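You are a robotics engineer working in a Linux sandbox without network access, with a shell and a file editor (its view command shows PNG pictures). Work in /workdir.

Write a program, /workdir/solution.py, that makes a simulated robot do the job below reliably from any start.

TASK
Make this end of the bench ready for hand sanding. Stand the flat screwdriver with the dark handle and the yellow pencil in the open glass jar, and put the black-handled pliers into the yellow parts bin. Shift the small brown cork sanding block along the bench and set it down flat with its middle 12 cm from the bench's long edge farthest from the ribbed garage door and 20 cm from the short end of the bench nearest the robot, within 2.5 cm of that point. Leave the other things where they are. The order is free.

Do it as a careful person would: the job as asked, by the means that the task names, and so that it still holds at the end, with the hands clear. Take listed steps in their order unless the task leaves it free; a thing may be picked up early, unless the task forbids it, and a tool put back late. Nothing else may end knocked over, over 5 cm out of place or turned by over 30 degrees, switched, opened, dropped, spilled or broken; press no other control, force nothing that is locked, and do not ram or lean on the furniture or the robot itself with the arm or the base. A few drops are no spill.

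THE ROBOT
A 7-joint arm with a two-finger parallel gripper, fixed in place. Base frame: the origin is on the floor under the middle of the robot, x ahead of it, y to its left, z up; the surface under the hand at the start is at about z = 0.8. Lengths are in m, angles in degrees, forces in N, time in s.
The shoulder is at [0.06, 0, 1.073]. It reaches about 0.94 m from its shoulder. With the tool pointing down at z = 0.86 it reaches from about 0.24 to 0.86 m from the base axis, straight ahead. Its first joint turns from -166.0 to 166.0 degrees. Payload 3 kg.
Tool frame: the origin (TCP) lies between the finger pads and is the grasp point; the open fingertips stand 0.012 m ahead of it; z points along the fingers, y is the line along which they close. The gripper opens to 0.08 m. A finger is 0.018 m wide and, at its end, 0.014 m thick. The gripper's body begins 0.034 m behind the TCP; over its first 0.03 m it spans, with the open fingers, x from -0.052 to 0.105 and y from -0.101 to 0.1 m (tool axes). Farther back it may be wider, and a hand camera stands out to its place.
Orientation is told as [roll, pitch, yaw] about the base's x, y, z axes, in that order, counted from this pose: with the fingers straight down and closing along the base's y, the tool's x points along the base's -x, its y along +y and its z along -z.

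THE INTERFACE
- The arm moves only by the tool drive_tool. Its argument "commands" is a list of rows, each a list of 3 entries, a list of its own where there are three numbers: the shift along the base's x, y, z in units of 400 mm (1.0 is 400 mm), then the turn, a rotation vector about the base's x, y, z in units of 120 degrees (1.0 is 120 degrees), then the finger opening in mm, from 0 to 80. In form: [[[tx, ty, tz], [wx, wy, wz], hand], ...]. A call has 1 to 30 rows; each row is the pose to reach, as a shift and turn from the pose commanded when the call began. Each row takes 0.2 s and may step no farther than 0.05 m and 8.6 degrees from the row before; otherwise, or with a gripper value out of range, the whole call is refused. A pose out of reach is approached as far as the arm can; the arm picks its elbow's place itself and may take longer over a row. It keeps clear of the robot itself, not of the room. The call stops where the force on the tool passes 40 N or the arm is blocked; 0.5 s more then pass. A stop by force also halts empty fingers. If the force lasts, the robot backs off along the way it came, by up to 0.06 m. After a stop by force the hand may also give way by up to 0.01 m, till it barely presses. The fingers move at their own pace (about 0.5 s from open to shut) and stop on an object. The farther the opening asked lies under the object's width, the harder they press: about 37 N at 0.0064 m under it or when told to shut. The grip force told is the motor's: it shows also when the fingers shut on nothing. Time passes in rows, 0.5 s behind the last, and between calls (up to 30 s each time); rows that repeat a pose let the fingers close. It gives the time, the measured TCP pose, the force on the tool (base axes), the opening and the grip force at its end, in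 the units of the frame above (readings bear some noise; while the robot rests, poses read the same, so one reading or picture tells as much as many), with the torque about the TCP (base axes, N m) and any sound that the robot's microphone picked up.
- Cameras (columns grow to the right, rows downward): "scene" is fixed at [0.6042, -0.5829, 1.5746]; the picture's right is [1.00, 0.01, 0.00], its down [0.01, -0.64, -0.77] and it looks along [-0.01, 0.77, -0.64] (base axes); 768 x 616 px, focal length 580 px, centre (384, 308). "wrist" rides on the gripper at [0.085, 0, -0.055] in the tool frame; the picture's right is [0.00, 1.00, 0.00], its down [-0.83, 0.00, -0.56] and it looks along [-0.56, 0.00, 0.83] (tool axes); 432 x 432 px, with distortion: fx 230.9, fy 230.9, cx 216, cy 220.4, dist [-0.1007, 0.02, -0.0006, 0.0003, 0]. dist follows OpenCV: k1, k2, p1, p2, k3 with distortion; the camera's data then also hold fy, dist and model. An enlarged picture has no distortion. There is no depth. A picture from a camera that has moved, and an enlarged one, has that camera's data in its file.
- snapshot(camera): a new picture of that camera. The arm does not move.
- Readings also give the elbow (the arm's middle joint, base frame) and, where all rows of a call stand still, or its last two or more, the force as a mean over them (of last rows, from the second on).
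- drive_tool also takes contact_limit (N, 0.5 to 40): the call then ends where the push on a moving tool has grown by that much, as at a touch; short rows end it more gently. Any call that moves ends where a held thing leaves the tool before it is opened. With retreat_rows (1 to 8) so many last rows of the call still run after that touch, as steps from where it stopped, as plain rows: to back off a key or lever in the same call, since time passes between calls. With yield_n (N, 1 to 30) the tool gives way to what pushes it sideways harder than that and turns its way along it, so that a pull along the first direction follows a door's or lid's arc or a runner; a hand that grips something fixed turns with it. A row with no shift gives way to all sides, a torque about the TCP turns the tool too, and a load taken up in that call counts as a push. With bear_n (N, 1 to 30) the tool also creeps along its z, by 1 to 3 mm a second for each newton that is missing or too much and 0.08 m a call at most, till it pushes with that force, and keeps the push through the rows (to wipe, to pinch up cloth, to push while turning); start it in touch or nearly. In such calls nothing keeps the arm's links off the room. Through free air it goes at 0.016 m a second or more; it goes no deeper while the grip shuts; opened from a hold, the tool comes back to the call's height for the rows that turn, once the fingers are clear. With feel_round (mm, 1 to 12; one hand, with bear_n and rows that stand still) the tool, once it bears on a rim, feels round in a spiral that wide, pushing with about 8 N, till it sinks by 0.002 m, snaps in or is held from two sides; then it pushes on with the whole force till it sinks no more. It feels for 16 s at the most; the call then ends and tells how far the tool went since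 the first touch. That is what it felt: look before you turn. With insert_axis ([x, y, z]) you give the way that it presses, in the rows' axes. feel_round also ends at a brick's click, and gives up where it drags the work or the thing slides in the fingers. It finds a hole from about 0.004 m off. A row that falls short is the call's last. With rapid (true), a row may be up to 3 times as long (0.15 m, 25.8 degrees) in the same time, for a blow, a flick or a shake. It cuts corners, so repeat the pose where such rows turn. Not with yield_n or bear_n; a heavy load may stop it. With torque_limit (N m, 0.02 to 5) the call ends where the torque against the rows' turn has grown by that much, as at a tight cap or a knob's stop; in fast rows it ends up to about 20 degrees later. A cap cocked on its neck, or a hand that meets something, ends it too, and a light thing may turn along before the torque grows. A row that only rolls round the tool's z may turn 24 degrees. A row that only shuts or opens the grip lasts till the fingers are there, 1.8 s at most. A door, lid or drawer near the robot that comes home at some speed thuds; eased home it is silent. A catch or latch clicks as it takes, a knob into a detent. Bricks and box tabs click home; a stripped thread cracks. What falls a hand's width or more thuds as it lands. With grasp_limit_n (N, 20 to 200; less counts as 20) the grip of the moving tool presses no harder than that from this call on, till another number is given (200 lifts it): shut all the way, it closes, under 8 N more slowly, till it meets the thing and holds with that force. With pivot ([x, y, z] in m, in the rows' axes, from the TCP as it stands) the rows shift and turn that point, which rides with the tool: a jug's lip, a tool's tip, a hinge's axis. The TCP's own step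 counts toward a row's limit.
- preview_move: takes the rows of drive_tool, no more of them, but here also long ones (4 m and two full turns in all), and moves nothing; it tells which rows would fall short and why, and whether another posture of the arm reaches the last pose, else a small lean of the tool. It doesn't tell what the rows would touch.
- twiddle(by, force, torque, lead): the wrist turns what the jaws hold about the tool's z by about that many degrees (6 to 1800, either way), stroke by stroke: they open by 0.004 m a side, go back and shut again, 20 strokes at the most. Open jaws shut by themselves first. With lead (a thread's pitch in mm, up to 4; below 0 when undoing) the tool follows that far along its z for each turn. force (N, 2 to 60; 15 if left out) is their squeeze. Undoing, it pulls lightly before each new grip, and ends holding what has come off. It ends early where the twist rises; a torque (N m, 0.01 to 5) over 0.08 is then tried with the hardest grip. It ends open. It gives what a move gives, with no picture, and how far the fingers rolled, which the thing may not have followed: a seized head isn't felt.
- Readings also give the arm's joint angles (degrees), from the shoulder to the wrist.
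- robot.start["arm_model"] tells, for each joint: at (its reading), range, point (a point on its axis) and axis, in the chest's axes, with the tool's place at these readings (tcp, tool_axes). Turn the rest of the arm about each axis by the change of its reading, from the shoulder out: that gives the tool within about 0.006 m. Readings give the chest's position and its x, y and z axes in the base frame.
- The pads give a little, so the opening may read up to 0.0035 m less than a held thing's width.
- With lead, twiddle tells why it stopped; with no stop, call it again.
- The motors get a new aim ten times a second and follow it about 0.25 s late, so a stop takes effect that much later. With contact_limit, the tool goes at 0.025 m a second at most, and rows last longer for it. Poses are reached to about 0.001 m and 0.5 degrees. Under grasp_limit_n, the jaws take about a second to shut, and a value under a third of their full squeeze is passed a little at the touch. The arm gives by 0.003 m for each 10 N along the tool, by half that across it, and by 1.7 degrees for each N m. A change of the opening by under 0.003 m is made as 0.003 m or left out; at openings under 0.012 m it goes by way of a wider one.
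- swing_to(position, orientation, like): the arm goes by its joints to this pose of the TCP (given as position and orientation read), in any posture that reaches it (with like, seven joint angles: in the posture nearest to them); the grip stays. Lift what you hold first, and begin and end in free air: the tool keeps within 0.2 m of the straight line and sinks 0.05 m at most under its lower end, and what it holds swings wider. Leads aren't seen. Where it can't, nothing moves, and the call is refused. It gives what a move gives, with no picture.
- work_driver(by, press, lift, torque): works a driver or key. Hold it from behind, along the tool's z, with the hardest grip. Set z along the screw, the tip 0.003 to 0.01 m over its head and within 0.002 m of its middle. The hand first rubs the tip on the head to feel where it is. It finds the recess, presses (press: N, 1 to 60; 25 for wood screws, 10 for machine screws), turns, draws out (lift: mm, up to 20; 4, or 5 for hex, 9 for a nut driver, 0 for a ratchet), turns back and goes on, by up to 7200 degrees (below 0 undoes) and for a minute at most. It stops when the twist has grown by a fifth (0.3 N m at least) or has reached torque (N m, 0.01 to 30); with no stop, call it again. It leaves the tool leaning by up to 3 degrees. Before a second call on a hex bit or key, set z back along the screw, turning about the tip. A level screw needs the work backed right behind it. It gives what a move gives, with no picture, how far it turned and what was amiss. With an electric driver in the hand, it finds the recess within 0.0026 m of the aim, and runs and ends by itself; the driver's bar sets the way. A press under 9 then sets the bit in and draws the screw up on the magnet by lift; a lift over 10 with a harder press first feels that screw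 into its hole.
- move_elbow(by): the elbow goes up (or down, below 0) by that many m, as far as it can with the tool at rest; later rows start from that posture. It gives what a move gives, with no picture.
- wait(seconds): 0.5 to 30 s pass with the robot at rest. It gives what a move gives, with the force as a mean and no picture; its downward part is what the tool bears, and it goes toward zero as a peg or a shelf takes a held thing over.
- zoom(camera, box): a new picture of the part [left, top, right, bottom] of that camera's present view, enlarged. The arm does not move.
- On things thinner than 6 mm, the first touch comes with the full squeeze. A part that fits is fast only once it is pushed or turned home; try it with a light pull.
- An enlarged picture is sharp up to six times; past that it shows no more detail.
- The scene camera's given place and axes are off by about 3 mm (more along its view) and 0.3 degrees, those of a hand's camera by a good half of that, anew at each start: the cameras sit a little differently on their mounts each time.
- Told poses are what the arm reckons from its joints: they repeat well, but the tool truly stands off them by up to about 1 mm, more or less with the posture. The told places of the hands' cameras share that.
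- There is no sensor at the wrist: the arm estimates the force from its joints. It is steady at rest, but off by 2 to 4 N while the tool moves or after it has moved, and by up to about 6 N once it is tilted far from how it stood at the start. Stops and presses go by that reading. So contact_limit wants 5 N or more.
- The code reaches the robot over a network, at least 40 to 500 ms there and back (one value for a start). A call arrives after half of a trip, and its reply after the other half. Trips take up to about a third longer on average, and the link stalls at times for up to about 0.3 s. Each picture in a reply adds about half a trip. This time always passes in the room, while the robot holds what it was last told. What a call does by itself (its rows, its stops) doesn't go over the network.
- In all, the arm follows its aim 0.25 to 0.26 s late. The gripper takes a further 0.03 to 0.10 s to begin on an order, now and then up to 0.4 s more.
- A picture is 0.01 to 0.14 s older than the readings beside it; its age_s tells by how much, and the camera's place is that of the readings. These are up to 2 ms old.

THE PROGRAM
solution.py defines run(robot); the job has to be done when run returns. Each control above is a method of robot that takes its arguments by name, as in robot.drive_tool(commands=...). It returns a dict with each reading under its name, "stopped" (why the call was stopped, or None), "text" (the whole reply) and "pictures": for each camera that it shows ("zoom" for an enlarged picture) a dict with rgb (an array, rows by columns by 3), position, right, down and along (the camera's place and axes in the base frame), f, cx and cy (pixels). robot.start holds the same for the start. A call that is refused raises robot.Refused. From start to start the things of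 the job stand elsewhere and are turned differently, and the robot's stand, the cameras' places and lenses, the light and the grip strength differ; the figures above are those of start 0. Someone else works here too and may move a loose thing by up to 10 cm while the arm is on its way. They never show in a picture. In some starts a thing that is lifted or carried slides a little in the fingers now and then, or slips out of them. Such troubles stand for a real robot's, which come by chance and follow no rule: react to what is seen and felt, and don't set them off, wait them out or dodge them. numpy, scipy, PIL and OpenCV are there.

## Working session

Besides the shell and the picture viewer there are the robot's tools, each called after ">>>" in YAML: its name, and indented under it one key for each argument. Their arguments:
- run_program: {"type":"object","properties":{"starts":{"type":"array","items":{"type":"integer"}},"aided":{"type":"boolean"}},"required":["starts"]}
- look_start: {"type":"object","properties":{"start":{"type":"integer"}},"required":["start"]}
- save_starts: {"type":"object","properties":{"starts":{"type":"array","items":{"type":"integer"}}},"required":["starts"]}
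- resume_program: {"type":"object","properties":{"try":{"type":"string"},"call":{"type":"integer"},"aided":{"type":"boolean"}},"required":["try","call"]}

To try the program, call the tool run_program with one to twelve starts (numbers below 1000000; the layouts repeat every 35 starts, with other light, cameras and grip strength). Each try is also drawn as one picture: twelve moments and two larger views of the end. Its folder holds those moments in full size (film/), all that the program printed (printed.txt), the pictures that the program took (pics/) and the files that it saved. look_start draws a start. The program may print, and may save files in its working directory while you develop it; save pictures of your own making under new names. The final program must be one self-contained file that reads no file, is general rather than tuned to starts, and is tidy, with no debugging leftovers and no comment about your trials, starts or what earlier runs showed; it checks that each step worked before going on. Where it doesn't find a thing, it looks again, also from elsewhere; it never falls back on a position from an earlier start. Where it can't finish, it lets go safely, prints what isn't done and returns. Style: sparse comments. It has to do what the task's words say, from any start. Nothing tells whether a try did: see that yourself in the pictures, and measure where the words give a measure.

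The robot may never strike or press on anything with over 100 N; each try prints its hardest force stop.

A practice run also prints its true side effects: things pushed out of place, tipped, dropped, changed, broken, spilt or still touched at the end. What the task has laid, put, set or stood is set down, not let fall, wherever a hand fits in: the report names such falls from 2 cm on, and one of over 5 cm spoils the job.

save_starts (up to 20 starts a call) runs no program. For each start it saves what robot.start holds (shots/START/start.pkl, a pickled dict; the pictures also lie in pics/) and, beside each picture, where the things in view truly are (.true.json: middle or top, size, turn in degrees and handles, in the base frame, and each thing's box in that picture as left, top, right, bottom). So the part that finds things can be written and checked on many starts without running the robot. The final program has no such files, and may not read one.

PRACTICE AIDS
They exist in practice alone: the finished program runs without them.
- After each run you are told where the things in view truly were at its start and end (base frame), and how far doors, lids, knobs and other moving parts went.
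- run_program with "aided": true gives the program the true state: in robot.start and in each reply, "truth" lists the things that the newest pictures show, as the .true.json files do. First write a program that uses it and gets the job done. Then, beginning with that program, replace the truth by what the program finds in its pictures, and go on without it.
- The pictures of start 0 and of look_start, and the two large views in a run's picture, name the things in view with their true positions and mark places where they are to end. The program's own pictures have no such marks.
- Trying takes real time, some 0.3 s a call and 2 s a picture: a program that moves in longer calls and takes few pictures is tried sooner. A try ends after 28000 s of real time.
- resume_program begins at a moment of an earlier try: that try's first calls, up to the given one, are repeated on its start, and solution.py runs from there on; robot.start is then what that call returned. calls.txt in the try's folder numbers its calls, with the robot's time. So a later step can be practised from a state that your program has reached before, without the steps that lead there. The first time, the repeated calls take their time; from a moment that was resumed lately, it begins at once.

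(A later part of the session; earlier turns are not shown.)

```bash
cd /workdir/runs; sed -n 147,158p 044_start141/log.txt | sed -E 's/ q \[[^]]*\]//' | cut -c1-260; echo; sed -n 221,232p 044_start141/log.txt | sed -E 's/ q \[[^]]*\]//'| cut -c1-260; echo; sed -n 338,349p 044_start141/log.txt | sed -E 's/ q \[[^]]*\]//'| cut -c1-260; echo ------; sed -n 163,174p 045_start146/log.txt | sed -E 's/ q \[[^]]*\]//'| cut -c1-260; echo;  sed -n 212,223p 045_start146/log.txt | sed -E 's/ q \[[^]]*\]//'| cut -c1-260; echo;  sed -n 282,293p 045_start146/log.txt | sed -E 's/ q \[[^]]*\]//'| cut -c1-260; echo -----; sed -n 128,139p 046_start134/log.txt | sed -E 's/ q \[[^]]*\]//'| cut -c1-260; echo;  sed -n 174,185p 046_start134/log.txt | sed -E 's/ q \[[^]]*\]//'| cut -c1-260
```

```text
== drag pliers cpu 109
144 drive 673.4 [0.57, 0.551, 0.992] F 0.1 op 0.0   
147 drive 680.7 [0.57, 0.552, 0.851] F 0.3 op 0.0  stopped in row 9: the force on the tool changed by as much as was asked; the commanded pos 
148 drive 681.9 [0.57, 0.551, 0.869] F -2.8 op 0.0   
149 drive 683.9 [0.57, 0.55, 0.992] F -3.2 op 0.0   
== survey cpu 110
150 drive 689.2 [0.653, 0.459, 1.14] F -1.0 op 0.0   
153 drive 696.1 [0.508, 0.694, 1.115] F -0.8 op 0.0   
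154 drive 697.1 [0.499, 0.71, 1.111] F -0.9 op 0.0   
157 drive 700.8 [0.273, 0.598, 1.145] F -1.3 op 0.0   
160 drive 704.2 [0.224, 0.772, 1.166] F 0.6 op 0.0   
   see bin [0.383 0.846 0.8  ] -173 err [ 1. -0.] [0.82]

== drag pliers cpu 177
222 drive 874.9 [0.564, 0.546, 0.992] F -0.7 op 0.0   
225 drive 882.3 [0.564, 0.546, 0.849] F 1.6 op 0.0  stopped in row 9: the force on the tool changed by as much as was asked; the commanded pos 
226 drive 883.5 [0.566, 0.545, 0.867] F -1.7 op 0.0   
227 drive 885.5 [0.565, 0.545, 0.991] F -1.6 op 0.0   
== survey cpu 178
228 drive 889.2 [0.528, 0.572, 1.144] F -1.0 op 0.0   
231 drive 893.2 [0.422, 0.768, 1.125] F -1.8 op 0.0   
234 drive 896.7 [0.254, 0.635, 1.145] F -2.0 op 0.0   
237 drive 902.1 [0.297, 0.786, 1.111] F 0.4 op 0.0   
   see bin [0.384 0.846 0.8  ] -172 err [ 2. -0.] [0.75]
   see sander [0.673 0.629 0.8  ] 143 err [2. 0.] [0.41]

== drag pliers cpu 266
348 drive 1165.8 [0.564, 0.533, 0.993] F 0.3 op 0.0   
351 drive 1173.1 [0.565, 0.532, 0.84] F 0.8 op 0.0   
352 drive 1175.7 [0.564, 0.532, 0.823] F 4.8 op 0.0   
353 drive 1176.5 [0.564, 0.532, 0.823] F 4.5 op 0.0   
   MOVED pliers [0.608, 0.519, 0.808] [0.532, 0.522, 0.808] 172.0 174.0 tilt 178
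354 drive 1182.7 [0.454, 0.532, 0.823] F 0.6 op 0.0   
355 drive 1183.9 [0.454, 0.532, 0.84] F -2.9 op 0.0   
356 drive 1186.3 [0.454, 0.532, 1.005] F -1.6 op 0.0   
== survey cpu 267
357 drive 1190.4 [0.584, 0.503, 1.204] F -0.4 op 0.0   
360 drive 1193.3 [0.474, 0.722, 1.139] F -1.2 op 0.0   
------
== drag pencil cpu 78
167 drive 728.7 [0.31, 0.631, 1.04] F 1.1 op 0.0   
168 drive 735.5 [0.207, 0.433, 1.0] F 1.6 op 0.0   
169 drive 736.4 [0.204, 0.426, 0.992] F 1.4 op 0.0   
172 drive 744.4 [0.203, 0.427, 0.834] F 2.4 op 0.0   
173 drive 747.2 [0.203, 0.427, 0.82] F 2.7 op 0.0  stopped in row 10: the force on the tool changed by as much as was asked; the commanded po 
174 drive 748.1 [0.203, 0.427, 0.82] F 6.8 op 0.0   
   MOVED pencil [0.204, 0.429, 0.804] [0.199, 0.436, 0.804] -24.0 156.0 tilt 90
175 drive 750.0 [0.194, 0.436, 0.819] F 2.4 op 0.0  stopped in row 6: the force on the tool changed by as much as was asked; the commanded pos 
176 drive 751.3 [0.194, 0.436, 0.837] F -1.8 op 0.0   
177 drive 753.7 [0.192, 0.436, 0.99] F 0.1 op 0.0   
== survey cpu 78

== drag pencil cpu 95
216 drive 836.1 [0.198, 0.435, 0.99] F 1.8 op 0.0   
219 drive 844.1 [0.198, 0.435, 0.832] F 1.9 op 0.0   
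220 drive 846.6 [0.198, 0.435, 0.82] F 3.1 op 0.0  stopped in row 9: the force on the tool changed by as much as was asked; the commanded pos 
221 drive 847.6 [0.199, 0.435, 0.82] F 6.9 op 0.0   
   MOVED pencil [0.199, 0.436, 0.804] [0.193, 0.456, 0.804] 156.0 156.0 tilt 90
222 drive 850.2 [0.186, 0.463, 0.819] F 3.8 op 0.0  stopped in row 9: the force on the tool changed by as much as was asked; the commanded pos 
223 drive 851.5 [0.186, 0.462, 0.836] F -0.6 op 0.0   
224 drive 853.9 [0.186, 0.462, 0.99] F -1.3 op 0.0   
== survey cpu 95
225 drive 857.9 [0.248, 0.7, 1.197] F 0.3 op 0.0   
228 drive 862.6 [0.2, 0.518, 1.144] F 1.0 op 0.0   

== drag pencil cpu 115
291 drive 975.0 [0.195, 0.45, 1.017] F 1.8 op 0.0   
294 drive 984.0 [0.195, 0.45, 0.836] F 2.1 op 0.0   
295 drive 986.7 [0.195, 0.45, 0.822] F 3.3 op 0.0  stopped in row 10: the force on the tool changed by as much as was asked; the commanded po 
296 drive 987.7 [0.196, 0.45, 0.822] F 10.9 op 0.0   
   MOVED pencil [0.193, 0.456, 0.804] [0.193, 0.504, 0.804] 156.0 156.0 tilt 90
297 drive 991.8 [0.195, 0.51, 0.822] F 5.0 op 0.0  stopped in row 17: the force on the tool changed by as much as was asked; the commanded po 
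298 drive 993.2 [0.195, 0.509, 0.839] F -1.4 op 0.0   
299 drive 995.5 [0.195, 0.509, 0.992] F -0.1 op 0.0   
== survey cpu 115
300 drive 1000.2 [0.189, 0.75, 1.142] F 1.7 op 0.0   
303 drive 1004.5 [0.201, 0.497, 1.203] F 0.0 op 0.0   
-----
== drag pliers cpu 125
114 drive 980.0 [0.494, 0.231, 1.034] F -0.2 op 0.0   
115 drive 981.0 [0.486, 0.24, 1.022] F 1.0 op 0.0   
118 drive 990.4 [0.486, 0.24, 0.844] F 1.5 op 0.0   
119 drive 993.6 [0.487, 0.24, 0.827] F 3.3 op 0.0  stopped in row 10: the force on the tool changed by as much as was asked; the commanded po 
120 drive 994.7 [0.487, 0.24, 0.827] F 6.1 op 0.0   
   MOVED pliers [0.443, 0.229, 0.808] [0.45, 0.241, 0.808] -3.0 14.0 tilt 1
121 drive 1001.1 [0.486, 0.35, 0.824] F 0.9 op 0.0   
122 drive 1002.6 [0.486, 0.35, 0.843] F -0.3 op 0.0   
123 drive 1005.0 [0.486, 0.35, 0.995] F -0.3 op 0.0   
== survey cpu 125
124 drive 1008.9 [0.636, 0.437, 1.146] F -2.1 op 0.0   

== drag pliers cpu 171
160 drive 1110.6 [0.491, 0.26, 1.021] F 0.4 op 0.0   
163 drive 1120.0 [0.491, 0.26, 0.842] F 0.6 op 0.0   
164 drive 1123.0 [0.492, 0.26, 0.827] F 1.9 op 0.0  stopped in row 10: the force on the tool changed by as much as was asked; the commanded po 
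165 drive 1124.0 [0.492, 0.26, 0.827] F 4.8 op 0.0   
   MOVED pliers [0.45, 0.241, 0.808] [0.442, 0.248, 0.808] 14.0 30.0 tilt 1
166 drive 1130.5 [0.413, 0.338, 0.825] F -1.0 op 0.0   
167 drive 1132.0 [0.413, 0.338, 0.844] F -2.1 op 0.0   
168 drive 1134.4 [0.413, 0.338, 0.995] F -0.6 op 0.0   
== survey cpu 172
169 drive 1139.7 [0.59, 0.462, 1.205] F -1.0 op 0.0   
172 drive 1144.5 [0.411, 0.279, 1.205] F -1.1 op 0.0   
```

```bash
cd /workdir && cat src/b_arm.py; cat dev/spy.py
```

```text
# ---------------------------------------------------------------- arm

FELL_SHORT = "the arm fell short"
WRIST_BEHIND_TOOL, WRIST_OFF_AXIS = 0.21, 0.088
EASY_STRETCH, FULL_STRETCH = 0.7, 0.711


class Kinematics:
    def __init__(self, start):
        model = start["arm_model"]
        chest = frame(np.array(start["chest axes"]).T, start["chest position"])
        self.points = apply(chest, model["point"])
        self.axes = unit(np.array(model["axis"]) @ chest[:3, :3].T)
        self.tool = chest @ frame(Rotation.from_matrix(np.array(model["tool_axes"]).T).as_matrix(), model["tcp"])
        self.at = np.radians(model["at"])
        self.low, self.high = np.radians(model["range"]).T
        self.low[3] = np.radians(44)  # the elbow stays short of full stretch
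        self.shoulder = self.points[1]

    def forward(self, q):
        """Tool poses, joint points and joint axes for rows of joint angles."""
        pose = np.tile(np.eye(4), (len(q), 1, 1))
        points, axes = [], []
        for point, axis, angle in zip(self.points, self.axes, (q - self.at).T):
            points.append(pose[:, :3, :3] @ point + pose[:, :3, 3])
            axes.append(pose[:, :3, :3] @ axis)
            step = np.tile(np.eye(4), (len(q), 1, 1))
            step[:, :3, :3] = Rotation.from_rotvec(angle[:, None] * axis).as_matrix()
            step[:, :3, 3] = point - step[:, :3, :3] @ point
            pose = pose @ step
        return pose @ self.tool, np.stack(points, 1), np.stack(axes, 1)

    def bearing(self, points):
        return np.arctan2(points[..., 1] - self.shoulder[1], points[..., 0] - self.shoulder[0])

    def stretch(self, poses):
        """The least distance from shoulder to wrist that each pose takes."""
        offset = self.shoulder - poses[..., :3, 3] + WRIST_BEHIND_TOOL * poses[..., :3, 2]
        along = (offset * poses[..., :3, 2]).sum(-1)
        return np.hypot(along, np.linalg.norm(np.cross(offset, poses[..., :3, 2]), axis=-1) - WRIST_OFF_AXIS)

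    def raised(self, poses, heights):
        """The poses higher up, and drawn in where that would overstretch the arm."""
        limit = np.maximum(self.stretch(poses), EASY_STRETCH)
        poses = shift(z=heights) @ poses
        inward = unit((self.shoulder - poses[..., :3, 3]) * [1, 1, 0])
        for _ in range(3):
            poses[..., :3, 3] += inward * np.maximum(0, self.stretch(poses) - limit)[..., None]
        return poses

    def solve(self, poses, seed=None):
        """Elbow-up joint angles for the poses, and how awkward each is (infinite when out of reach)."""
        if seed is None:
            bearing = self.bearing(poses[:, :3, 3] - 0.2 * poses[:, :3, 2])
            r = poses[:, :3, :3] @ TOOL_DOWN
            yaw = np.arctan2(r[:, 1, 0] - r[:, 0, 1], r[:, 0, 0] + r[:, 1, 1])
            middle = (self.low[6] + self.high[6]) / 2
            q = np.tile(np.radians([0.0, 10, 0, 105, 0, 65, 0]), (len(poses), 1))
            q[:, 0], q[:, 6] = bearing, (bearing - yaw - middle + np.pi) % (2 * np.pi) - np.pi + middle
        else:
            q = np.array(np.broadcast_to(seed, (len(poses), 7)))
        for step in range(36):
            tool, points, axes = self.forward(q)
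            error = np.c_[poses[:, :3, 3] - tool[:, :3, 3], 0.3 * rotvec(tool, poses)]
            jacobian = np.concatenate([np.cross(axes, tool[:, None, :3, 3] - points), 0.3 * axes], 2)
            ease = -q * np.array([0, 0, 0.5, 0, 0.08, 0, 0]) * (step < 26)
            error -= np.einsum("nji,nj->ni", jacobian, ease)
            normal = np.swapaxes(jacobian, 1, 2) @ jacobian + 1e-4 * np.eye(6)
            move = ease + (jacobian @ np.linalg.solve(normal, error[..., None]))[..., 0]
            q = np.clip(q + move / np.maximum(1, np.abs(move).max(1, keepdims=True) / 0.3), self.low, self.high)
        distance, angle = apart(self.forward(q)[0], poses)
        room = np.degrees(np.minimum(q - self.low, self.high - q))
        cost = (np.maximum(0, 1 - room / [25, 25, 25, 14, 25, 60, 35]) ** 2 @ [1, 1, 1, 1, 1, 3, 2]
                + 0.2 * q[:, 4] ** 2 + 0.2 * q[:, 2] ** 2)
        reached = (distance < 0.001) & (angle < 0.01) & (np.delete(room, 3, 1).min(1) > 6)
        return q, np.where(reached, cost, np.inf)

    def solids(self, q):
        """Convex hulls round the links, for blanking them out of pictures."""
        tool, points, _ = (a[0] for a in self.forward(q[None]))
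        ball = np.vstack([circle(8), circle(8)[:, [0, 2, 1]], circle(8)[:, [2, 0, 1]]])
        knots = [points[1] - 0.33 * UP, points[1], points[3], points[5], points[6], tool[:3, 3] - 0.14 * tool[:3, 2]]
        radii = (0.11, 0.115, 0.115, 0.1, 0.07, 0.055)
        return [np.vstack([knots[k] + radii[k] * ball, knots[k + 1] + radii[k + 1] * ball]) for k in range(5)]

    def links(self, q):
        """Points on the underside of the wrist and forearm."""
        _, points, axes = self.forward(q)
        elbow, wrist, side = points[:, 3], points[:, 5], axes[:, 5]
        balls = [(wrist + k * side, 0.058) for k in (-0.075, 0, 0.075)]
        balls += [(wrist + t * (elbow - wrist) + k * side, 0.05) for t in (0.25, 0.5, 0.8) for k in (-0.06, 0.06)]
        shell = np.vstack([circle(10), circle(8) * 0.7 - UP * 0.71, -UP])
        return np.concatenate([centre[:, None] + radius * shell for centre, radius in balls], 1)


class Arm:
    def __init__(self, robot):
        self.robot = robot
        self.kinematics = Kinematics(robot.start)
        self.grip = 0.08
        self.read(robot.start)

    def read(self, reply, aim=None):
        orientation = Rotation.from_euler("xyz", reply["orientation"], degrees=True).as_matrix()
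        self.pose = frame(orientation @ TOOL_DOWN, reply["position"])
        self.joints = np.radians(reply["joint angles"])
        self.opening = reply["opening"]
        self.aim = self.pose
        if aim is not None and not reply["stopped"] and self.is_at(aim):
            self.aim = aim
        return reply["stopped"]

    def is_at(self, pose):
        distance, angle = apart(self.pose, pose)
        return distance < 0.005 and angle < 0.035

    def rows(self, poses):
        return [[((p[:3, 3] - self.aim[:3, 3]) / 0.4).tolist(), (np.degrees(rotvec(self.aim, p)) / 120).tolist(),
                 float(np.clip(self.grip * 1000, 0, 80))] for p in poses]

    def follow(self, poses, step=0.035, **options):
        """Drive through the poses; gives the reason if the arm stopped early."""
        path, last = [], self.aim
        for pose in poses:
            distance, angle = apart(last, pose)
            count = int(max(distance / step, angle / np.radians(7))) + 1
            path += [blend(last, pose, (k + 1) / count) for k in range(count)]
            last = pose
        while path:
            part = path[:30]
            part = part[:next((k for k, p in enumerate(part) if apart(self.aim, p)[1] > 2.9), 30)]
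            path = path[len(part):]
            stopped = self.read(self.robot.drive_tool(commands=self.rows(part), **options), part[-1])
            if stopped:
                return stopped
            if not self.is_at(part[-1]):
                self.read(self.robot.wait(seconds=0.5), part[-1])
                if not self.is_at(part[-1]):
                    return FELL_SHORT
        return None

    def set_grip(self, opening):
        self.grip = opening
        self.follow([self.aim] * 4)

    def open_on_the_way(self, poses, opening):
        """Drive through a few close poses, opening the fingers half way."""
        rows = self.rows(poses[:len(poses) // 2])
        self.grip = opening
        self.read(self.robot.drive_tool(commands=rows + self.rows(poses[len(poses) // 2:])))

    def lift_elbow(self, joints):
        """Bring the elbow back up if it has sunk well under where it is in the given posture."""
        planned, now = self.kinematics.forward(np.array([joints, self.joints]))[1][:, 3, 2]
        if now < planned - 0.04:
            self.read(self.robot.move_elbow(by=float(planned - now)), self.aim)

    def swing(self, pose, joints):
        angles = Rotation.from_matrix(pose[:3, :3] @ TOOL_DOWN).as_euler("xyz", degrees=True)
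        try:
            reply = self.robot.swing_to(position=pose[:3, 3].tolist(), orientation=angles.tolist(),
                                        like=np.degrees(joints).tolist())
        except self.robot.Refused as refusal:
            return str(refusal)
        return self.read(reply, pose) or (None if self.is_at(pose) else FELL_SHORT)

    def is_wound_up(self):
        """Whether the hand is high and the elbow far back and to one side, where the robot's own body may trap it."""
        return self.pose[2, 3] > BENCH_Z + 0.3 and self.joints[1] < -0.6 and abs(self.joints[2]) > 0.6

    def unwind(self, pose):
        """Swing to a pose in the usual posture; if there is no way, first open the elbow, then stand the arm up."""
        goal = self.kinematics.solve(pose[None])[0][0]
        for elbow, lean in ((50, 1), (25, 0)):
            if self.swing(pose, goal) is None:
                return
            q = self.joints * [1, lean, 1, 1, 1, 1, 1]
            q[3] = np.radians(elbow)
            self.swing(self.kinematics.forward(q[None])[0][0], q)
        self.swing(pose, goal)


import pickle, time, traceback
TN={'pencil':'pencil','screwdriver':'flat screwdriver','pliers':'pliers','block':'sanding block','jar':'brush jar','bin':'parts bin','sander':'sheet sander'}
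OUT=[]; SPY=None; PICS=[]; STATES=[]
def packed(p): return dict(p,rgb=cv2.imencode('.png',p['rgb'])[1])
def log(*a): OUT.append(' '.join(str(x) for x in a))
def note(name,pose,*sc):
    w=SPY and SPY.t.get(TN.get(name.split()[0])); e=''
    if w: e='err '+str(((pose[:2,3]-w['centre'][:2])*1000).round())
    log('   see',name,pose[:3,3].round(3),round(float(np.degrees(heading(pose)))),e,np.round(sc,2))
def note_hold(name,a,b):
    f=lambda h:f"{(np.linalg.inv(h)[:3,3]*1000).round()} {np.degrees(np.arctan2(h[0,2],h[0,0])):.0f}"
    log('   hold',name,f(a),'->',f(b))
def note_text(t): log('  ',t)
class Spy:
    def __init__(s,r): s.r=r; s.start=r.start; s.Refused=r.Refused; s.t={x['name']:x for x in r.start.get('truth',[])}; s.n=0; s.job=None
    def __getattr__(s,k):
        def f(**a):
            o=getattr(s.r,k)(**a); s.n+=1; held=s.job and s.job.load and s.job.load.name
            for x in o.get('truth',[]):
                old=s.t.get(x['name'])
                if old and 'centre' in x and x['name']!=TN.get(held) and np.linalg.norm(np.subtract(old['centre'],x['centre']))>.003: log('   MOVED',x['name'],old['centre'],x['centre'],old.get('yaw'),x.get('yaw'),'tilt',x.get('tilt'))
                s.t[x['name']]=x
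            if o.get('pictures') and s.job:
                arm=s.job.arm
                PICS.append(dict(n=s.n,cam=a['camera'],pic=packed(list(o['pictures'].values())[0]),pose=arm.pose,q=arm.joints,opening=arm.opening,truth=dict(s.t),things=dict(s.job.things),held=s.job.load and (s.job.load.name,s.job.load.hold)))
            if k in('snapshot','zoom'): return o
            if 'position' in o:
                w=s.t.get(TN.get(held)); m=''
                if w:
                    R=Rotation.from_euler('xyz',o['orientation'],degrees=True).as_matrix()@TOOL_DOWN
                    m=f"{held} t{w['tilt']} inhand {(R.T@(np.array(w['centre'])-o['position'])*1000).round(0)}"
                log(s.n,k[:5],o['time'],np.round(o['position'],3).tolist(),'q',np.round(o['joint angles']).astype(int).tolist(),'F',o['wrist_force'][2],'op',o['opening'],m,(o['stopped'] or '')[:90],o.get('sound') or '')
            return o
        return f
def run(robot):
    global SPY
    import faulthandler; faulthandler.enable()
    t0=time.process_time(); SPY=Spy(robot); job=Job(SPY); SPY.job=job
    import builtins
    def p(*a):
        log('PRINT',*a); builtins.print(*a); pl=job.planner
        STATES.append(dict(n=SPY.n,msg=a,things=dict(pl.things),standing=dict(pl.standing),failures=list(pl.failures),margin=pl.margin,load=job.load and dict(vars(job.load)),goal=job.goal))
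    globals()['print']=p
    for m in ('take','put_in','lay','confirm','survey','put_aside','drag'):
        def wrap(m=m,f=getattr(job,m)):
            def g(*a): log('==',m,*[x for x in a if isinstance(x,str)],f'cpu {time.process_time()-t0:.0f}'); return f(*a)
            return g
        setattr(job,m,wrap())
    for m,tag in (('search',''),('track',''),('in_jar',' in jar')):
        def wrap(tag=tag,f=getattr(Finder,m)):
            def g(self,*a):
                r=f(self,*a)
                if r[0] is not None and (tag or len(a)!=4): note(self.name+tag,*r)
                return r
            return g
        setattr(Finder,m,wrap())
    rh,lo=job.recheck_hold,job.lower
    def rh2(v): h=job.load.hold; r=rh(v); note_hold(job.load.name,h,job.load.hold); return r
    def lo2(w,*a):
        r=lo(w,*a)
        if job.load: note_text(f'put {job.load.name}: cost 0 left {r:.3f}')
        return r
    job.recheck_hold,job.lower=rh2,lo2
    ev=job.evidence_inside
    def ev2(n,v): e=ev(n,v); log('   dark share' if n=='pliers' else '   evidence',f'{e:.2f}'); return e
    job.evidence_inside=ev2
    if globals().get('FAKE'):
        rng=np.random.default_rng(int(abs(robot.start['position'][0])*1e4+robot.start['pictures']['scene']['rgb'].sum())%10000); seen=set()
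        def fake(n):
            if n in seen or rng.random()<.25: seen.add(n); return
            seen.add(n); pl=job.planner; T=pl.terrain(n); p=job.things[n]
            P=(np.vstack([x.points for x in PARTS[n]]) if n in('bin','jar') else body_points(n))*[1,1,0]
            for _ in range(200):
                a=rng.uniform(0,6.28); q=shift(*(rng.uniform(.04,.1)*np.array([np.cos(a),np.sin(a),0])))@slide(p,np.array([[0,0,rng.uniform(-.5,.5)*(n!='jar')]]))[0]
                Q=apply(q,P); Q[:,2]=BENCH_Z+.002
                if T.clearance(Q)>0 and pl.from_edge(Q).min()>.01 and pl.clutter.clearance(Q)>0: job.things[n]=q; log('== FAKE',n,((q-p)[:2,3]*1000).round()); return
        take,put_in=job.take,job.put_in
        job.take=lambda n,c:(fake(n),take(n,c))[1]
        job.put_in=lambda:(fake(CONTAINERS[job.load.name]),put_in())[1]
    if globals().get('DROPS'):
        rng=np.random.default_rng(int(abs(robot.start['position'][0])*1e4+robot.start['pictures']['scene']['rgb'].sum())%10000+DROPS); count={}; follow=job.arm.follow; plan={}
        def f2(poses,step=0.035,**o):
            load=job.load
            if load is None or o or step!=0.035: return follow(poses,step,**o)
            if id(load) not in plan: plan[id(load)]=[load,rng.uniform(.04,.2) if count.get(load.name,0)<{'pliers':3,'block':1,'pencil':1,'screwdriver':1}[load.name] else 99]
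            pl_=plan[id(load)]; last=job.arm.aim
            for k,p in enumerate(poses):
                pl_[1]-=apart(last,p)[0]; last=p
                if pl_[1]<0 and p[2,3]>.84:
                    follow(poses[:k+1],step); count[load.name]=count.get(load.name,0)+1; log('== DROP',load.name,job.arm.pose[:3,3].round(2))
                    job.arm.grip=min(.08,job.arm.opening+.008); follow([job.arm.aim]*4); job.arm.grip=0; follow([job.arm.aim]*4)
                    SPY.snapshot(camera='scene'); w=SPY.t[TN[load.name]]; log('== LANDED',f"z{w['centre'][2]}t{w['tilt']}"); return None
            return follow(poses,step)
        job.arm.follow=f2
    try: job.run()
    except Exception: log(traceback.format_exc()); raise
    finally:
        log('goal',job.goal,'cpu',round(time.process_time()-t0),'MB',__import__('resource').getrusage(0).ru_maxrss//1024)
        open('log.txt','w').write('\n'.join(OUT))
        pickle.dump(dict(pics=PICS,states=STATES,goal=job.goal,bench=job.planner.bench,cams={k:(c.error,c.bench_colour) for k,c in job.eyes.cameras.items()},start={k:v for k,v in robot.start.items() if k!='pictures'}),open('pics.pkl','wb'))
_ds=door_side
def door_side(views,bench):
    ribs={}
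    for side in (-1,1):
        grid = Grid(bench, (-0.3, 1.5), sorted((0.46 * side, 1.2 * side)), 0.005); counts=[]
        for view in views:
            slope = np.gradient(masked_blur(view.sample(view.light, grid.points), 1), axis=0)
            line = np.nansum(np.clip(slope / 0.03, -1, 1), 1) / np.maximum(np.isfinite(slope).sum(1), 80)
            counts.append(ndimage.label(line > 0.5)[1] + ndimage.label(line < -0.5)[1])
        ribs[side]=counts
    r=_ds(views,bench); log('   door',ribs,r); return r
```

```bash
cd /workdir/dev && cat lib.py | head -60; cat t_nudge.py | head -50; cat sum.py
```

```text
import glob,os
from common import *
for f in sorted(glob.glob('/workdir/src/[a-y]_*.py')): exec(compile(open(f).read(),f,'exec'))
def truth_things(t,bench_=None):
    th={}
    def F(k,dy=0): return flat(*t[k]['centre'][:2],np.radians(t[k]['yaw']+dy))
    if 'pencil' in t: th['pencil']=F('pencil',-90)@PENCIL.resting
    if 'flat screwdriver' in t: th['screwdriver']=F('flat screwdriver')@SCREWDRIVER.resting
    if 'pliers' in t: th['pliers']=F('pliers')@shift(0,0.007)@PLIERS.resting
    if 'sanding block' in t: th['block']=F('sanding block')
    if 'brush jar' in t: th['jar']=F('brush jar')
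    if 'parts bin' in t: th['bin']=F('parts bin',-90)
    if 'sheet sander' in t: th['sander']=F('sheet sander')
    elif bench_ is not None:
        c,u,v,a=bench_; th['sander']=flat(*(c+.1095*u+.3247*v),np.radians(a+142))
    return th
def true_bench(t):
    c,u,v,a=bench(t); return flat(*(c+.42*v),np.arctan2(u[1],u[0]))
def survey_dirs(): return sorted(glob.glob('/workdir/runs/00[89]_start*'),key=lambda d:int(d.split('start')[1]))
def load_views(L,K,cams):
    views=[]
    for l in L:
        v=View(l['pic'],cams[l['cam']]); sol=[apply(l['pose'],p) for p in fingers(l['opening'])+[PALM]]
        if l['cam']=='scene': sol+=K.solids(l['q'])+[apply(l['pose'],p) for p in FITTINGS]
        v.hide(sol); views.append(v)
    return views
def load_survey(d):
    D=pickle.load(open(d+'/survey.pkl','rb')); K=Kinematics(D['start']); cams={'scene':Camera(1),'wrist':Camera(.6)}
    s=int(d.split('start')[1]); t=load(s%35)[1]
    return s,load_views(D['log'],K,cams),t,cams
def load_cal(d):
    s,V,t,cams=load_survey(d); b,cs=pickle.load(open(d+'/cal.pkl','rb'))
    for c,(e,col) in zip(cams.values(),cs): c.error,c.bench_colour=e,np.float32(col)
    return s,V,t,b
def overlay(v,name,pose,size=280,cue=None,draw=True):
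    eye=apply(np.linalg.inv(pose),v.pose[None,:3,3])[0]
    P=[v.project(apply(pose,sum(p.edges(eye,1e-5)).reshape(-1,3)/2)) for p in PARTS[name]]
    A=np.vstack(P)
    if not np.isfinite(A).all(): return None
    c=(A.min(0)+A.max(0))/2; h=(A.max(0)-A.min(0)).max()*.62
    if (c<0).any() or (c>v.size).any(): return None
    k=size/2/h; M=np.array([[k,0,size/2-k*(c[0]-.5)],[0,k,size/2-k*(c[1]-.5)]])
    src=(255*np.clip(v.rgb/200,0,1)**.7).astype(np.uint8) if cue is None else np.dstack([np.nan_to_num(v.cue(cue)*255).clip(0,255).astype(np.uint8)]*3)
    im=cv2.warpAffine(src,M,(size,size),flags=cv2.INTER_LINEAR)
    for p,col in zip(P,[(0,255,255),(255,0,255),(0,255,0)]):
        if draw:
            for x in (p-c)*k+size/2: cv2.circle(im,(int(round(x[0])),int(round(x[1]))),1,col,-1)
    return im
def load_run(r,s):
    D=pickle.load(open(glob.glob(f'/workdir/runs/{r}_start{s}')[0]+'/pics.pkl','rb')); K=Kinematics(D['start']); cams={'scene':Camera(1),'wrist':Camera(.6)}
    for k,(e,c) in D['cams'].items(): cams[k].error,cams[k].bench_colour=e,np.float32(c)
    for x in D['pics']: x['pic']['rgb']=cv2.imdecode(x['pic']['rgb'],1)
    D['K']=K; D['cameras']=cams; D['by']={x['n']:x for x in D['pics']}
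    return D
def run_views(D,ns): return load_views([D['by'][n] for n in ns],D['K'],D['cameras'])
def draw(v,things,h=420,cue=None):
    im=(255*np.clip(v.rgb/220,0,1)**.7).astype(np.uint8) if cue is None else np.dstack([np.nan_to_num(v.cue(cue)*200+40).clip(0,255).astype(np.uint8)]*3)
    k=h/im.shape[0]; im=cv2.resize(im,None,fx=k,fy=k,interpolation=cv2.INTER_AREA); m=cv2.resize(np.isnan(v.light).astype(np.uint8),im.shape[1::-1],interpolation=cv2.INTER_NEAREST)
    cv2.drawContours(im,cv2.findContours(m,cv2.RETR_LIST,cv2.CHAIN_APPROX_NONE)[0],-1,(255,0,0),1)
    for n,p in things.items():
from lib import *
import time,sys
rng=np.random.default_rng(int(sys.argv[2]))
tot={}
for s in eval(sys.argv[1]):
    d,t=load(s); K=Kinematics(d); pl=Planner(K); pl.things.update(truth_things(t,bench(t))); pl.bench=true_bench(t); o=f'{s:2d} '
    goal=apply(pl.bench,[(.2,.3,0)])[0]
    for name in ('pencil','pliers','screwdriver','block'):
        if name not in pl.things: continue
        org=pl.things[name]; n=0; o+=f'| {name[:3]} '
        while n<4:
            p=shift(*rng.normal(0,.06,2))@slide(org,np.array([[0,0,rng.normal(0,.8)]]))[0]
            B=apply(p,body_points(name)); pl.margin=0.0
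            if pl.terrain(name).clearance(B+.003*UP)<0 or pl.from_edge(p[None,:3,3])[0]<.02: continue
            if 'jar' in pl.things and np.linalg.norm((p-pl.things['jar'])[:2,3])<.05: continue
            if 'bin' in pl.things and (np.abs(apply(np.linalg.inv(pl.things['bin']),p[None,:3,3])[0,:2])<[.12,.08]).all(): continue
            n+=1; pl.margin=.011; pl.things[name]=p
            plan=lambda: pl.for_block(goal) if name=='block' else pl.for_tool(name,goal,True)
            r='.'
            try: plan()
            except Stuck:
                pl.margin=.005
                try: plan(); r='m'
                except Stuck: r=''
                t0=time.time()
                try:
                    h,push=pl.dragging(name); dt=time.time()-t0; pl.things[name]=shift(*(.85*push))@p
                    r+=f'N({h[0,3]*1000:.0f},{h[1,3]*1000:.0f},{np.linalg.norm(push)*100:.0f},{dt:.0f}s)'
                    try: plan(); r+='+'
                    except Stuck: r+='-'
                except Trouble: r+='X'
            o+=r; k=re.sub(r'\(.*\)','',r) if (re:=__import__('re')) else 0; tot[name,k]=tot.get((name,k),0)+1
        if name!='block': pl.things.pop(name)
    print(o,flush=True)
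print(sorted(tot.items()))
import sys,glob,re
for pat in sys.argv[1:]:
  for d in sorted(glob.glob(f'/workdir/runs/{pat}*'),key=lambda d:int(d.split('start')[1])):
    try: L=open(d+'/log.txt').read().split('\n')
    except Exception: print(d,'no log'); continue
    o=[]; step=''; n=0
    for l in L:
        m=re.match(r'(\d+) ',l)
        if m: n=m[1]
        if l.startswith('=='):
            w=l.split(); step=w[1]; o.append({'take':'T','put_in':'P','lay':'L','confirm':'C','survey':'SURVEY','put_aside':'ASIDE'}.get(w[1],w[1])+(':'+w[2][:3] if w[1]=='take' else ':'+w[2] if w[1]=='LANDED' else ''))
        elif l.startswith('PRINT') or 'Error' in l: o.append(f'\n    !!{n} '+l[:150]+'\n   ')
        elif 'put ' in l[:8]: o.append('(g%s l%s)'%tuple(f'{float(x)*1000:.0f}' if 'inf' not in x else x for x in l.split()[3::2]))
        elif 'MOVED' in l:
            a,b=[eval(x) for x in re.findall(r'\[.*?\]',l)]; dist=sum((x-y)**2 for x,y in zip(a[:2],b[:2]))**.5
            name=l.split('MOVED ')[1].split(' [')[0]
            if dist>.03 or (name not in('pencil','pliers','flat screwdriver') ) or step=='take': o.append(f'<{n} {name[:12]} {dist*1000:.0f}>')
            elif name=='pliers' and step=='put_in': o.append(f'[drop {1000*(a[2]-b[2]):.0f} t{l.split()[-1]}]')
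        elif 'hold' in l[:9]:
            a,b=l.split('->'); a=a[a.index('['):]
            if a.strip()!=b.strip(): o.append(f'{{{n} {a}->{b}}}'.replace('.','').replace('  ',' '))
        elif 'in jar' in l or 'dark share' in l: o.append(l.split()[-1].strip('[]'))
        elif m and ('left the' in l or 'thud' in l or 'blocked' in l or 'passed' in l): o.append(f'\n    ##{n} '+l[l.index(' op '):][:170]+'\n   ')
    print(d.split('/')[-1],' '.join(o),L[-1].split(']')[-1])
```

```bash
cd /workdir && cat src/g_things.py
```

```text
# ---------------------------------------------------------------- finding things

class Tubes:
    """A part made of balls (x, y, z, radius) that are strung along axes."""

    def __init__(self, cue, balls, axes=(1.0, 0, 0), ends=(), weight=1.0):
        self.cue, self.weight, self.ends = cue, weight, ends
        self.points, self.radii = balls[:, :3], balls[:, 3:]
        self.axes = np.broadcast_to(axes, self.points.shape)
        self.halo = max(0.005, 0.5 * self.radii.mean())

    def edges(self, poses, eye, reach):
        """Points just inside and just outside the outline seen from the eye, by pose and side."""
        centres = apply(poses, self.points)[:, None]
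        axes = (self.axes @ np.swapaxes(poses[:, :3, :3], 1, 2))[:, None]
        across = np.cross(axes, unit(centres - eye))
        end_on = np.linalg.norm(across, axis=-1, keepdims=True) < 0.35
        across = np.where(end_on, np.nan, unit(across)) * np.array([1, -1])[:, None, None]
        inside = [centres + np.maximum(self.radii - reach, 0) * across]
        outside = [centres + (self.radii + reach) * across]
        for end in self.ends:
            way = (reach + 0.002) * np.array([np.sign(end), 0, 0])
            tips = np.tile(self.points[np.abs(self.points[:, 0] - end) < 0.0021], (2, 2, 1))
            inside.append(apply(poses[:, None], tips - way))
            outside.append(apply(poses[:, None], tips + way))
        return np.concatenate(inside, 2), np.concatenate(outside, 2)

    def distance(self, x, y):
        return np.min([np.hypot(x - p[0], y - p[1]) - r for p, r in zip(self.points, self.radii)], axis=0)


class Hull:
    """A convex part, given by its corners."""

    def __init__(self, cue, points, weight=1.0):
        self.cue, self.points, self.weight, self.halo = cue, points, weight, 0.014

    def edges(self, poses, eye, reach):
        eye = apply(np.linalg.inv(poses[0]), eye[None])[0]
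        rays = self.points - eye
        ahead = unit(rays.mean(0))
        right = unit(np.cross(ahead, [0.3, 0.9, 0.1]))
        seen = rays @ np.array([right, np.cross(ahead, right)]).T / np.maximum(rays @ ahead, 1e-3)[:, None]
        outline = self.points[cv2.convexHull(seen.astype(np.float32), returnPoints=False)[:, 0]]
        inside, outside = [], []
        for a, b in zip(outline, np.roll(outline, 1, 0)):
            count = int(np.linalg.norm(b - a) / 0.005) + 1
            line = a + (np.arange(count)[:, None] + 0.5) / count * (b - a)
            across = unit(np.cross(b - a, a - eye))
            across *= reach * np.sign(across @ (a - self.points.mean(0)))
            inside.append(line - across)
            outside.append(line + across)
        return apply(poses, np.vstack(inside))[:, None], apply(poses, np.vstack(outside))[:, None]

    def distance(self, x, y):
        planes = spatial.ConvexHull(self.points[:, :2]).equations
        return np.max([a * x + b * y + c for a, b, c in planes], axis=0)


def corners(*levels):
    return np.array([(x, y, z) for z, x0, x1, y0, y1 in levels for x in (x0, x1) for y in (y0, y1)])


def section(tool, low, high):
    return np.insert(tool.balls[(tool.balls[:, 0] >= low) & (tool.balls[:, 0] <= high)], 2, 0, axis=1)


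def pliers_parts(spread):
    head = corners((0, 0.032, 0.072, -0.0125, 0.0125), (0.004, 0.032, 0.086, -0.006, 0.006))
    return [Tubes("dark", gaping(section(PLIERS, -1, 0.012), spread), ends=(-0.0865,)),
            Hull("steel", gaping(head, spread), 0.5)]


PARTS = {
    "bin": [Hull("plastic", corners((0, -0.111, 0.111, -0.068, 0.068), (BIN_HEIGHT, -0.116, 0.116, -0.075, 0.075)))],
    "sander": [Hull("rust", corners((0.02, -0.058, 0.118, -0.055, 0.055), (0.046, -0.05, 0.116, -0.055, 0.055))),
               Hull("grey", corners((0.133, -0.014, 0.114, -0.03, 0.03), (0.164, -0.013, 0.11, -0.031, 0.031))),
               Hull("grey", corners((0.134, -0.105, -0.03, -0.015, 0.015), (0.161, -0.079, -0.02, -0.015, 0.015)),
                    weight=0.5)],
    "jar": [Tubes("gold", np.c_[0.0435 * circle(48) + 0.1417 * UP, np.full(48, 0.0015)], np.cross(UP, circle(48))),
            Hull("glass", np.vstack([0.047 * circle(24) + z * UP for z in (0.004, 0.13)]))],
    "block": [Hull("cork", corners(*[(z, -0.0545, 0.0545, -0.0315, 0.0315) for z in (0, 0.027)]))],
    "screwdriver": [Tubes("dark", section(SCREWDRIVER, -1, 0), ends=(-0.1075,)),
                    Tubes("dark", section(SCREWDRIVER, 0.01, 0.1))],
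    "pliers": pliers_parts(0),
    "pencil": [Tubes("pencil", section(PENCIL, -0.059, 0.058), ends=(-0.0575, 0.057))],
}
HIDING = {"bin": [1.04 * PARTS["bin"][0].points], "block": [1.06 * PARTS["block"][0].points],
          "sander": [corners((0, *box[:4]), (box[4], *box[:4])) for box in SANDER_BOXES[:4]]}
SYMMETRIC = ("pencil", "block", "bin")
CONVINCING = {"bin": 0.35, "sander": 0.18, "jar": 0.17, "block": 0.3,
              "screwdriver": 0.29, "pliers": 0.29, "pencil": 0.5}
SEEN_INSIDE = {"pencil": 0.45, "screwdriver": 0.22, "pliers": 0.012}


class Finder:
    """Looks for one thing in some views, in which the tall things that may hide it are blanked out."""

    def __init__(self, name, views, others):
        self.name, self.views, self.parts = name, views, PARTS[name]
        self.weights = np.array([part.weight for part in self.parts])
        solids = [apply(pose, solid) for other, pose in others.items() if other != name
                  for solid in HIDING.get(other, ())]
        cues = {part.cue for part in self.parts} | ({"rust", "steel"} if name == "pencil" else set())
        self.layers = [{cue: view.cue(cue, solids) for cue in cues} for view in views]

    def contrasts(self, poses, reach, spread=0):
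        """By part and pose: how well the outline shows, and how much of it is in sight."""
        parts = pliers_parts(spread) if spread else self.parts
        totals, amounts = np.zeros((2, len(parts), len(poses)))
        for view, layer in zip(self.views, self.layers):
            sharp = view.sharpness(poses[0, :3, 3])
            for k, part in enumerate(parts):
                inside, outside = (view.sample(layer[part.cue], points)
                                   for points in part.edges(poses, view.pose[:3, 3], reach + 0.0006 / sharp))
                steps = np.clip(inside - outside, -0.5, 1)
                step = 0.7 * steps.min(1) + 0.3 * steps.max(1)
                totals[k] += sharp * np.nansum(step, 1) / step.shape[1]
                amounts[k] += sharp * np.isfinite(step).mean(1)
        return totals / (amounts + 0.15), amounts

    def score(self, poses, size, spread=0):
        return self.weights @ self.contrasts(poses, 0.0008 * size, spread)[0] / self.weights.sum()

    def likeness(self, pose):
        means = self.contrasts(pose[None], 0.002, self.spread(pose))[0][:, 0]
        likeness = np.average(means, weights=self.weights) / 2 + means.min() / 2
        if self.name in TOOLS:  # unlike the edge of something long, a tool does not go on past its ends
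            likeness -= 0.6 * self.contrasts(pose @ shift([-0.125, 0.125]), 0.002)[0][0].max(initial=0.15) - 0.09
        return likeness

    def spread(self, pose):
        """The angle by which the thing lies open."""
        if self.name != "pliers":
            return 0
        return max(SPREADS, key=lambda spread: self.score(pose[None], 2, spread)[0] - 0.02 * (spread > 0))

    def in_sight(self, pose):
        return self.contrasts(pose[None], 0.002)[1].min()

    def fit(self, pose):
        """The best pose on the bench near a guess, and its likeness."""
        rounds = {"bin": (20, 10), "sander": (20, 10), "block": (9,)}.get(self.name, ()) + (4, 2, 1, 0.5)
        pose = polish(self.score, pose, slide, (0.001, 0.001, 0.01 * (self.name != "jar")), rounds)
        if self.name == "pencil":
            pose = max((pose, pose @ turn("z", np.pi)), key=self.eraser)
        if self.name == "pliers" and 0.1 < self.likeness(pose) < 0.55:
            pose = max([pose] + [self.fit_open(pose, spread) for spread in SPREADS[1:]], key=self.likeness)
        return pose, self.likeness(pose)

    def fit_open(self, pose, spread):
        """The best pose of pliers that lie open by an angle, from one that fits their head and one handle."""
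        score = functools.partial(self.score, spread=spread)
        guesses = pose @ shift(PLIERS_HINGE) @ turn("z", span(-0.6, 0.6, 0.03)) @ shift(-PLIERS_HINGE)
        return polish(score, guesses[np.argmax(score(guesses, 3))], slide, (0.001, 0.001, 0.01), (3, 1))

    def eraser(self, pose):
        rubber, ferrule = (apply(pose, shift(span(*xs, 0.001))[:, :3, 3])
                           for xs in ((-0.073, -0.067), (-0.066, -0.059)))
        return sum(np.nansum(view.sample(layer["rust"], rubber)) + np.nansum(view.sample(layer["steel"], ferrule))
                   for view, layer in zip(self.views, self.layers))

    def top_view(self, part, grid):
        height = (resting(self.name)[2, 3] + part.points[:, 2].mean()) * UP
        total, amount = np.zeros((2,) + grid.points.shape[:2], np.float32)
        for view, layer in zip(self.views, self.layers):
            value = view.sample(masked_blur(layer[part.cue], 1), grid.points + height)
            if part.cue == "dark":
                value = np.clip(value - masked_blur(value, 0.03 / grid.cell), 0, 0.4)
            weight = np.isfinite(value) * view.sharpness(grid.points)
            total += np.nan_to_num(value) * weight
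            amount += weight
        return (total / (amount + 0.05)) ** (4 if self.name == "bin" else 1)

    def candidates(self, grid, count):
        """The poses on a grid in the bench frame at which the top view is most like the thing."""
        half = int(0.14 / grid.cell)
        x, y = np.meshgrid(*[np.arange(-half, half + 1) * grid.cell] * 2)
        matches = []
        for part in self.parts:
            image, distance = self.top_view(part, grid), part.distance(x, y)
            inside, halo = distance < 0.0005, (distance > 0.002) & (distance < 0.002 + part.halo)
            for side in (halo & (y > 0), halo & (y < 0)) if part.cue == "dark" else (halo,):
                matches.append((image, (inside / inside.sum() - side / side.sum()).astype(np.float32)))
        on_bench = (grid.xs > 0.012) & (np.abs(grid.ys[:, None]) < BENCH_WIDTH / 2 - 0.012)
        around = np.ones((2 * int(0.015 / grid.cell) + 1,) * 2, np.uint8)
        peaks = []
        for angle in np.arange(0, 1 if self.name == "jar" else 180 if self.name in SYMMETRIC else 360, 4.0):
            spin = cv2.getRotationMatrix2D((half, half), -angle, 1)
            each = [cv2.filter2D(image, -1, cv2.warpAffine(kernel, spin, kernel.shape), borderType=cv2.BORDER_CONSTANT)
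                    for image, kernel in matches]
            score = np.where(on_bench, np.mean(each, 0) + np.min(each, 0), np.float32(-9))
            r, c = np.nonzero(on_bench & (score == cv2.dilate(score, around)))
            peaks += sorted(zip(score[r, c], grid.xs[c], grid.ys[r], [angle] * len(r)))[-count:]
        peaks = np.array(sorted(peaks, reverse=True)).reshape(-1, 4)
        for _ in range(count):
            if len(peaks):
                _, x, y, angle = peaks[0]
                yield grid.pose @ shift(x, y) @ turn("z", np.radians(angle)) @ resting(self.name)
                near = np.abs(peaks[:, 1:3] - (x, y)).max(1) < 0.03
                peaks = peaks[~near | (np.abs((peaks[:, 3] - angle + 180) % 360 - 180) > 40)]

    def search(self, bench, middle=(0.4, 0.0), reach=0.5, count=4):
        """The best pose in a square of the bench, and its likeness."""
        xs, ys = np.add.outer(middle, (-reach, reach))
        grid = Grid(bench, xs, ys, 0.002 if self.name in TOOLS or self.name == "jar" else 0.004)
        best = (None, -np.inf)
        for k, guess in enumerate(self.candidates(grid, 3 * count)):
            if k >= count and best[1] > 1.4 * CONVINCING[self.name]:
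                break
            best = max(best, self.fit(guess), key=lambda found: found[1])
        return best

    def track(self, bench, known):
        """The best pose near a known one, or farther off if someone has moved the thing."""
        pose, likeness = self.fit(known)
        if likeness < 1.7 * CONVINCING[self.name]:
            far, far_likeness = self.search(bench, (np.linalg.inv(bench) @ known)[:2, 3], 0.22, 2)
            if far_likeness > likeness + 0.08 and apart(far, known)[0] < 0.16:
                pose, likeness = far, far_likeness
        if self.name == "jar":
            pose = flat(*pose[:2, 3], heading(known))
        elif self.name in ("block", "bin") and pose[:3, 0] @ known[:3, 0] < 0:
            pose = pose @ turn("z", np.pi)
        return pose, likeness

    def in_hand(self, tool, hold):
        """The hold that the pictures show: a thing may slide between the pads, a tool may turn, pliers may skew too."""
        pads, known = tool @ shift(z=PAD_Z), tool @ np.linalg.inv(hold)
        turns, swings = self.name in TOOLS, self.name == "pliers"

        def moves(pose, offsets):
            along = shift(*(offsets[:, :1] * pose[:3, 0] + offsets[:, 1:2] * pose[:3, 2]).T)
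            skew = shift(*pads_of(hold)) @ turn("z", offsets[:, 3]) @ shift(*-pads_of(hold))
            return pads @ turn("y", offsets[:, 2]) @ np.linalg.inv(pads) @ along @ pose @ skew

        def score(poses, size):
            slid = np.linalg.norm((np.linalg.inv(poses) @ pads)[:, :3, 3] - pads_of(hold), axis=1)
            turned = (poses[:, :3, 0] - known[:3, 0]) @ tool[:3, :3] * [not swings, 1, not swings]
            return self.score(poses, size) - 5 * slid - 0.6 * np.linalg.norm(turned, axis=1)

        slides = span(-0.016, 0.016, 0.004)
        angles, skews = np.radians(span(-100, 100, 2) if turns else [0]), np.radians([0, -5, 5] if swings else [0])
        guesses = moves(known, np.hstack([combos([0, -0.01, 0.01], [0], angles, skews),
                                          combos(slides, slides, [0], [0])]).T)
        fits = np.array([polish(score, guess, moves, (0.001, 0.0007, 0.008 * turns, 0.008 * swings), (3, 1.5, 0.7))
                         for guess in (known, guesses[np.argmax(score(guesses, 4))])])
        before, after = score(known[None], 2)[0], score(fits, 2)
        best = fits[np.argmax(after)]
        sight = self.contrasts(np.array([known, best]), 0.002)[1][0].min()  # the palm may hide all but the handle
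        if after.max() > max(0.2, before + 0.08, before / 0.8) and sight > 0.3:
            return np.linalg.inv(best) @ tool
        return hold

    def in_jar(self, jar):
        """How well the views show the tool leaning in the jar."""
        bearing, lean, foot, side = combos(np.radians(np.arange(0, 360, 8)), np.radians([10, 17, 23, 30]),
                                           (-0.04, -0.025), (-0.02, 0, 0.02))
        poses = (jar @ turn("z", bearing) @ shift(foot, side, JAR_FLOOR) @ turn("y", np.pi / 2 + lean)
                 @ shift(-TOOLS[self.name].reach))

        def moves(pose, offsets):
            return (pose @ shift(0, offsets[:, 0], offsets[:, 1]) @ turn("y", offsets[:, 2]) @ turn("z", offsets[:, 3]))

        fits = [polish(self.score, pose, moves, (0.001, 0.001, 0.015, 0.015), (4, 2, 1))
                for pose in poses[np.argsort(self.score(poses, 5))[-3:]]]
        return max(((pose, self.likeness(pose)) for pose in fits), key=lambda found: found[1])

    def dark_share(self, pose):
        """The share of the bin's inside that something dark covers; what shows through its low end is left out."""
        rim = Grid(pose @ shift(z=BIN_HEIGHT), (-0.1, 0.1), (-0.06, 0.06), 0.002).points
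        shares = [0.0]
        for view, layer in zip(self.views, self.layers):
            rays = rim - view.pose[:3, 3]
            lower = apply(np.linalg.inv(pose), rim + rays * (BIN_LIP - BIN_HEIGHT) / rays[..., 2:])
            plastic = np.where(np.abs(lower[..., 0]) < 0.095, view.sample(layer["plastic"], rim), np.nan)
            if view.distortion is not None and (plastic > 0.7).mean() > 0.15:
                light = view.sample(view.light, rim)
                dark = (plastic < 0.3) & (light < np.median(light[plastic > 0.7]) - 0.3)
                shares.append(dark.sum() / np.isfinite(plastic).sum())
        return max(shares)
```

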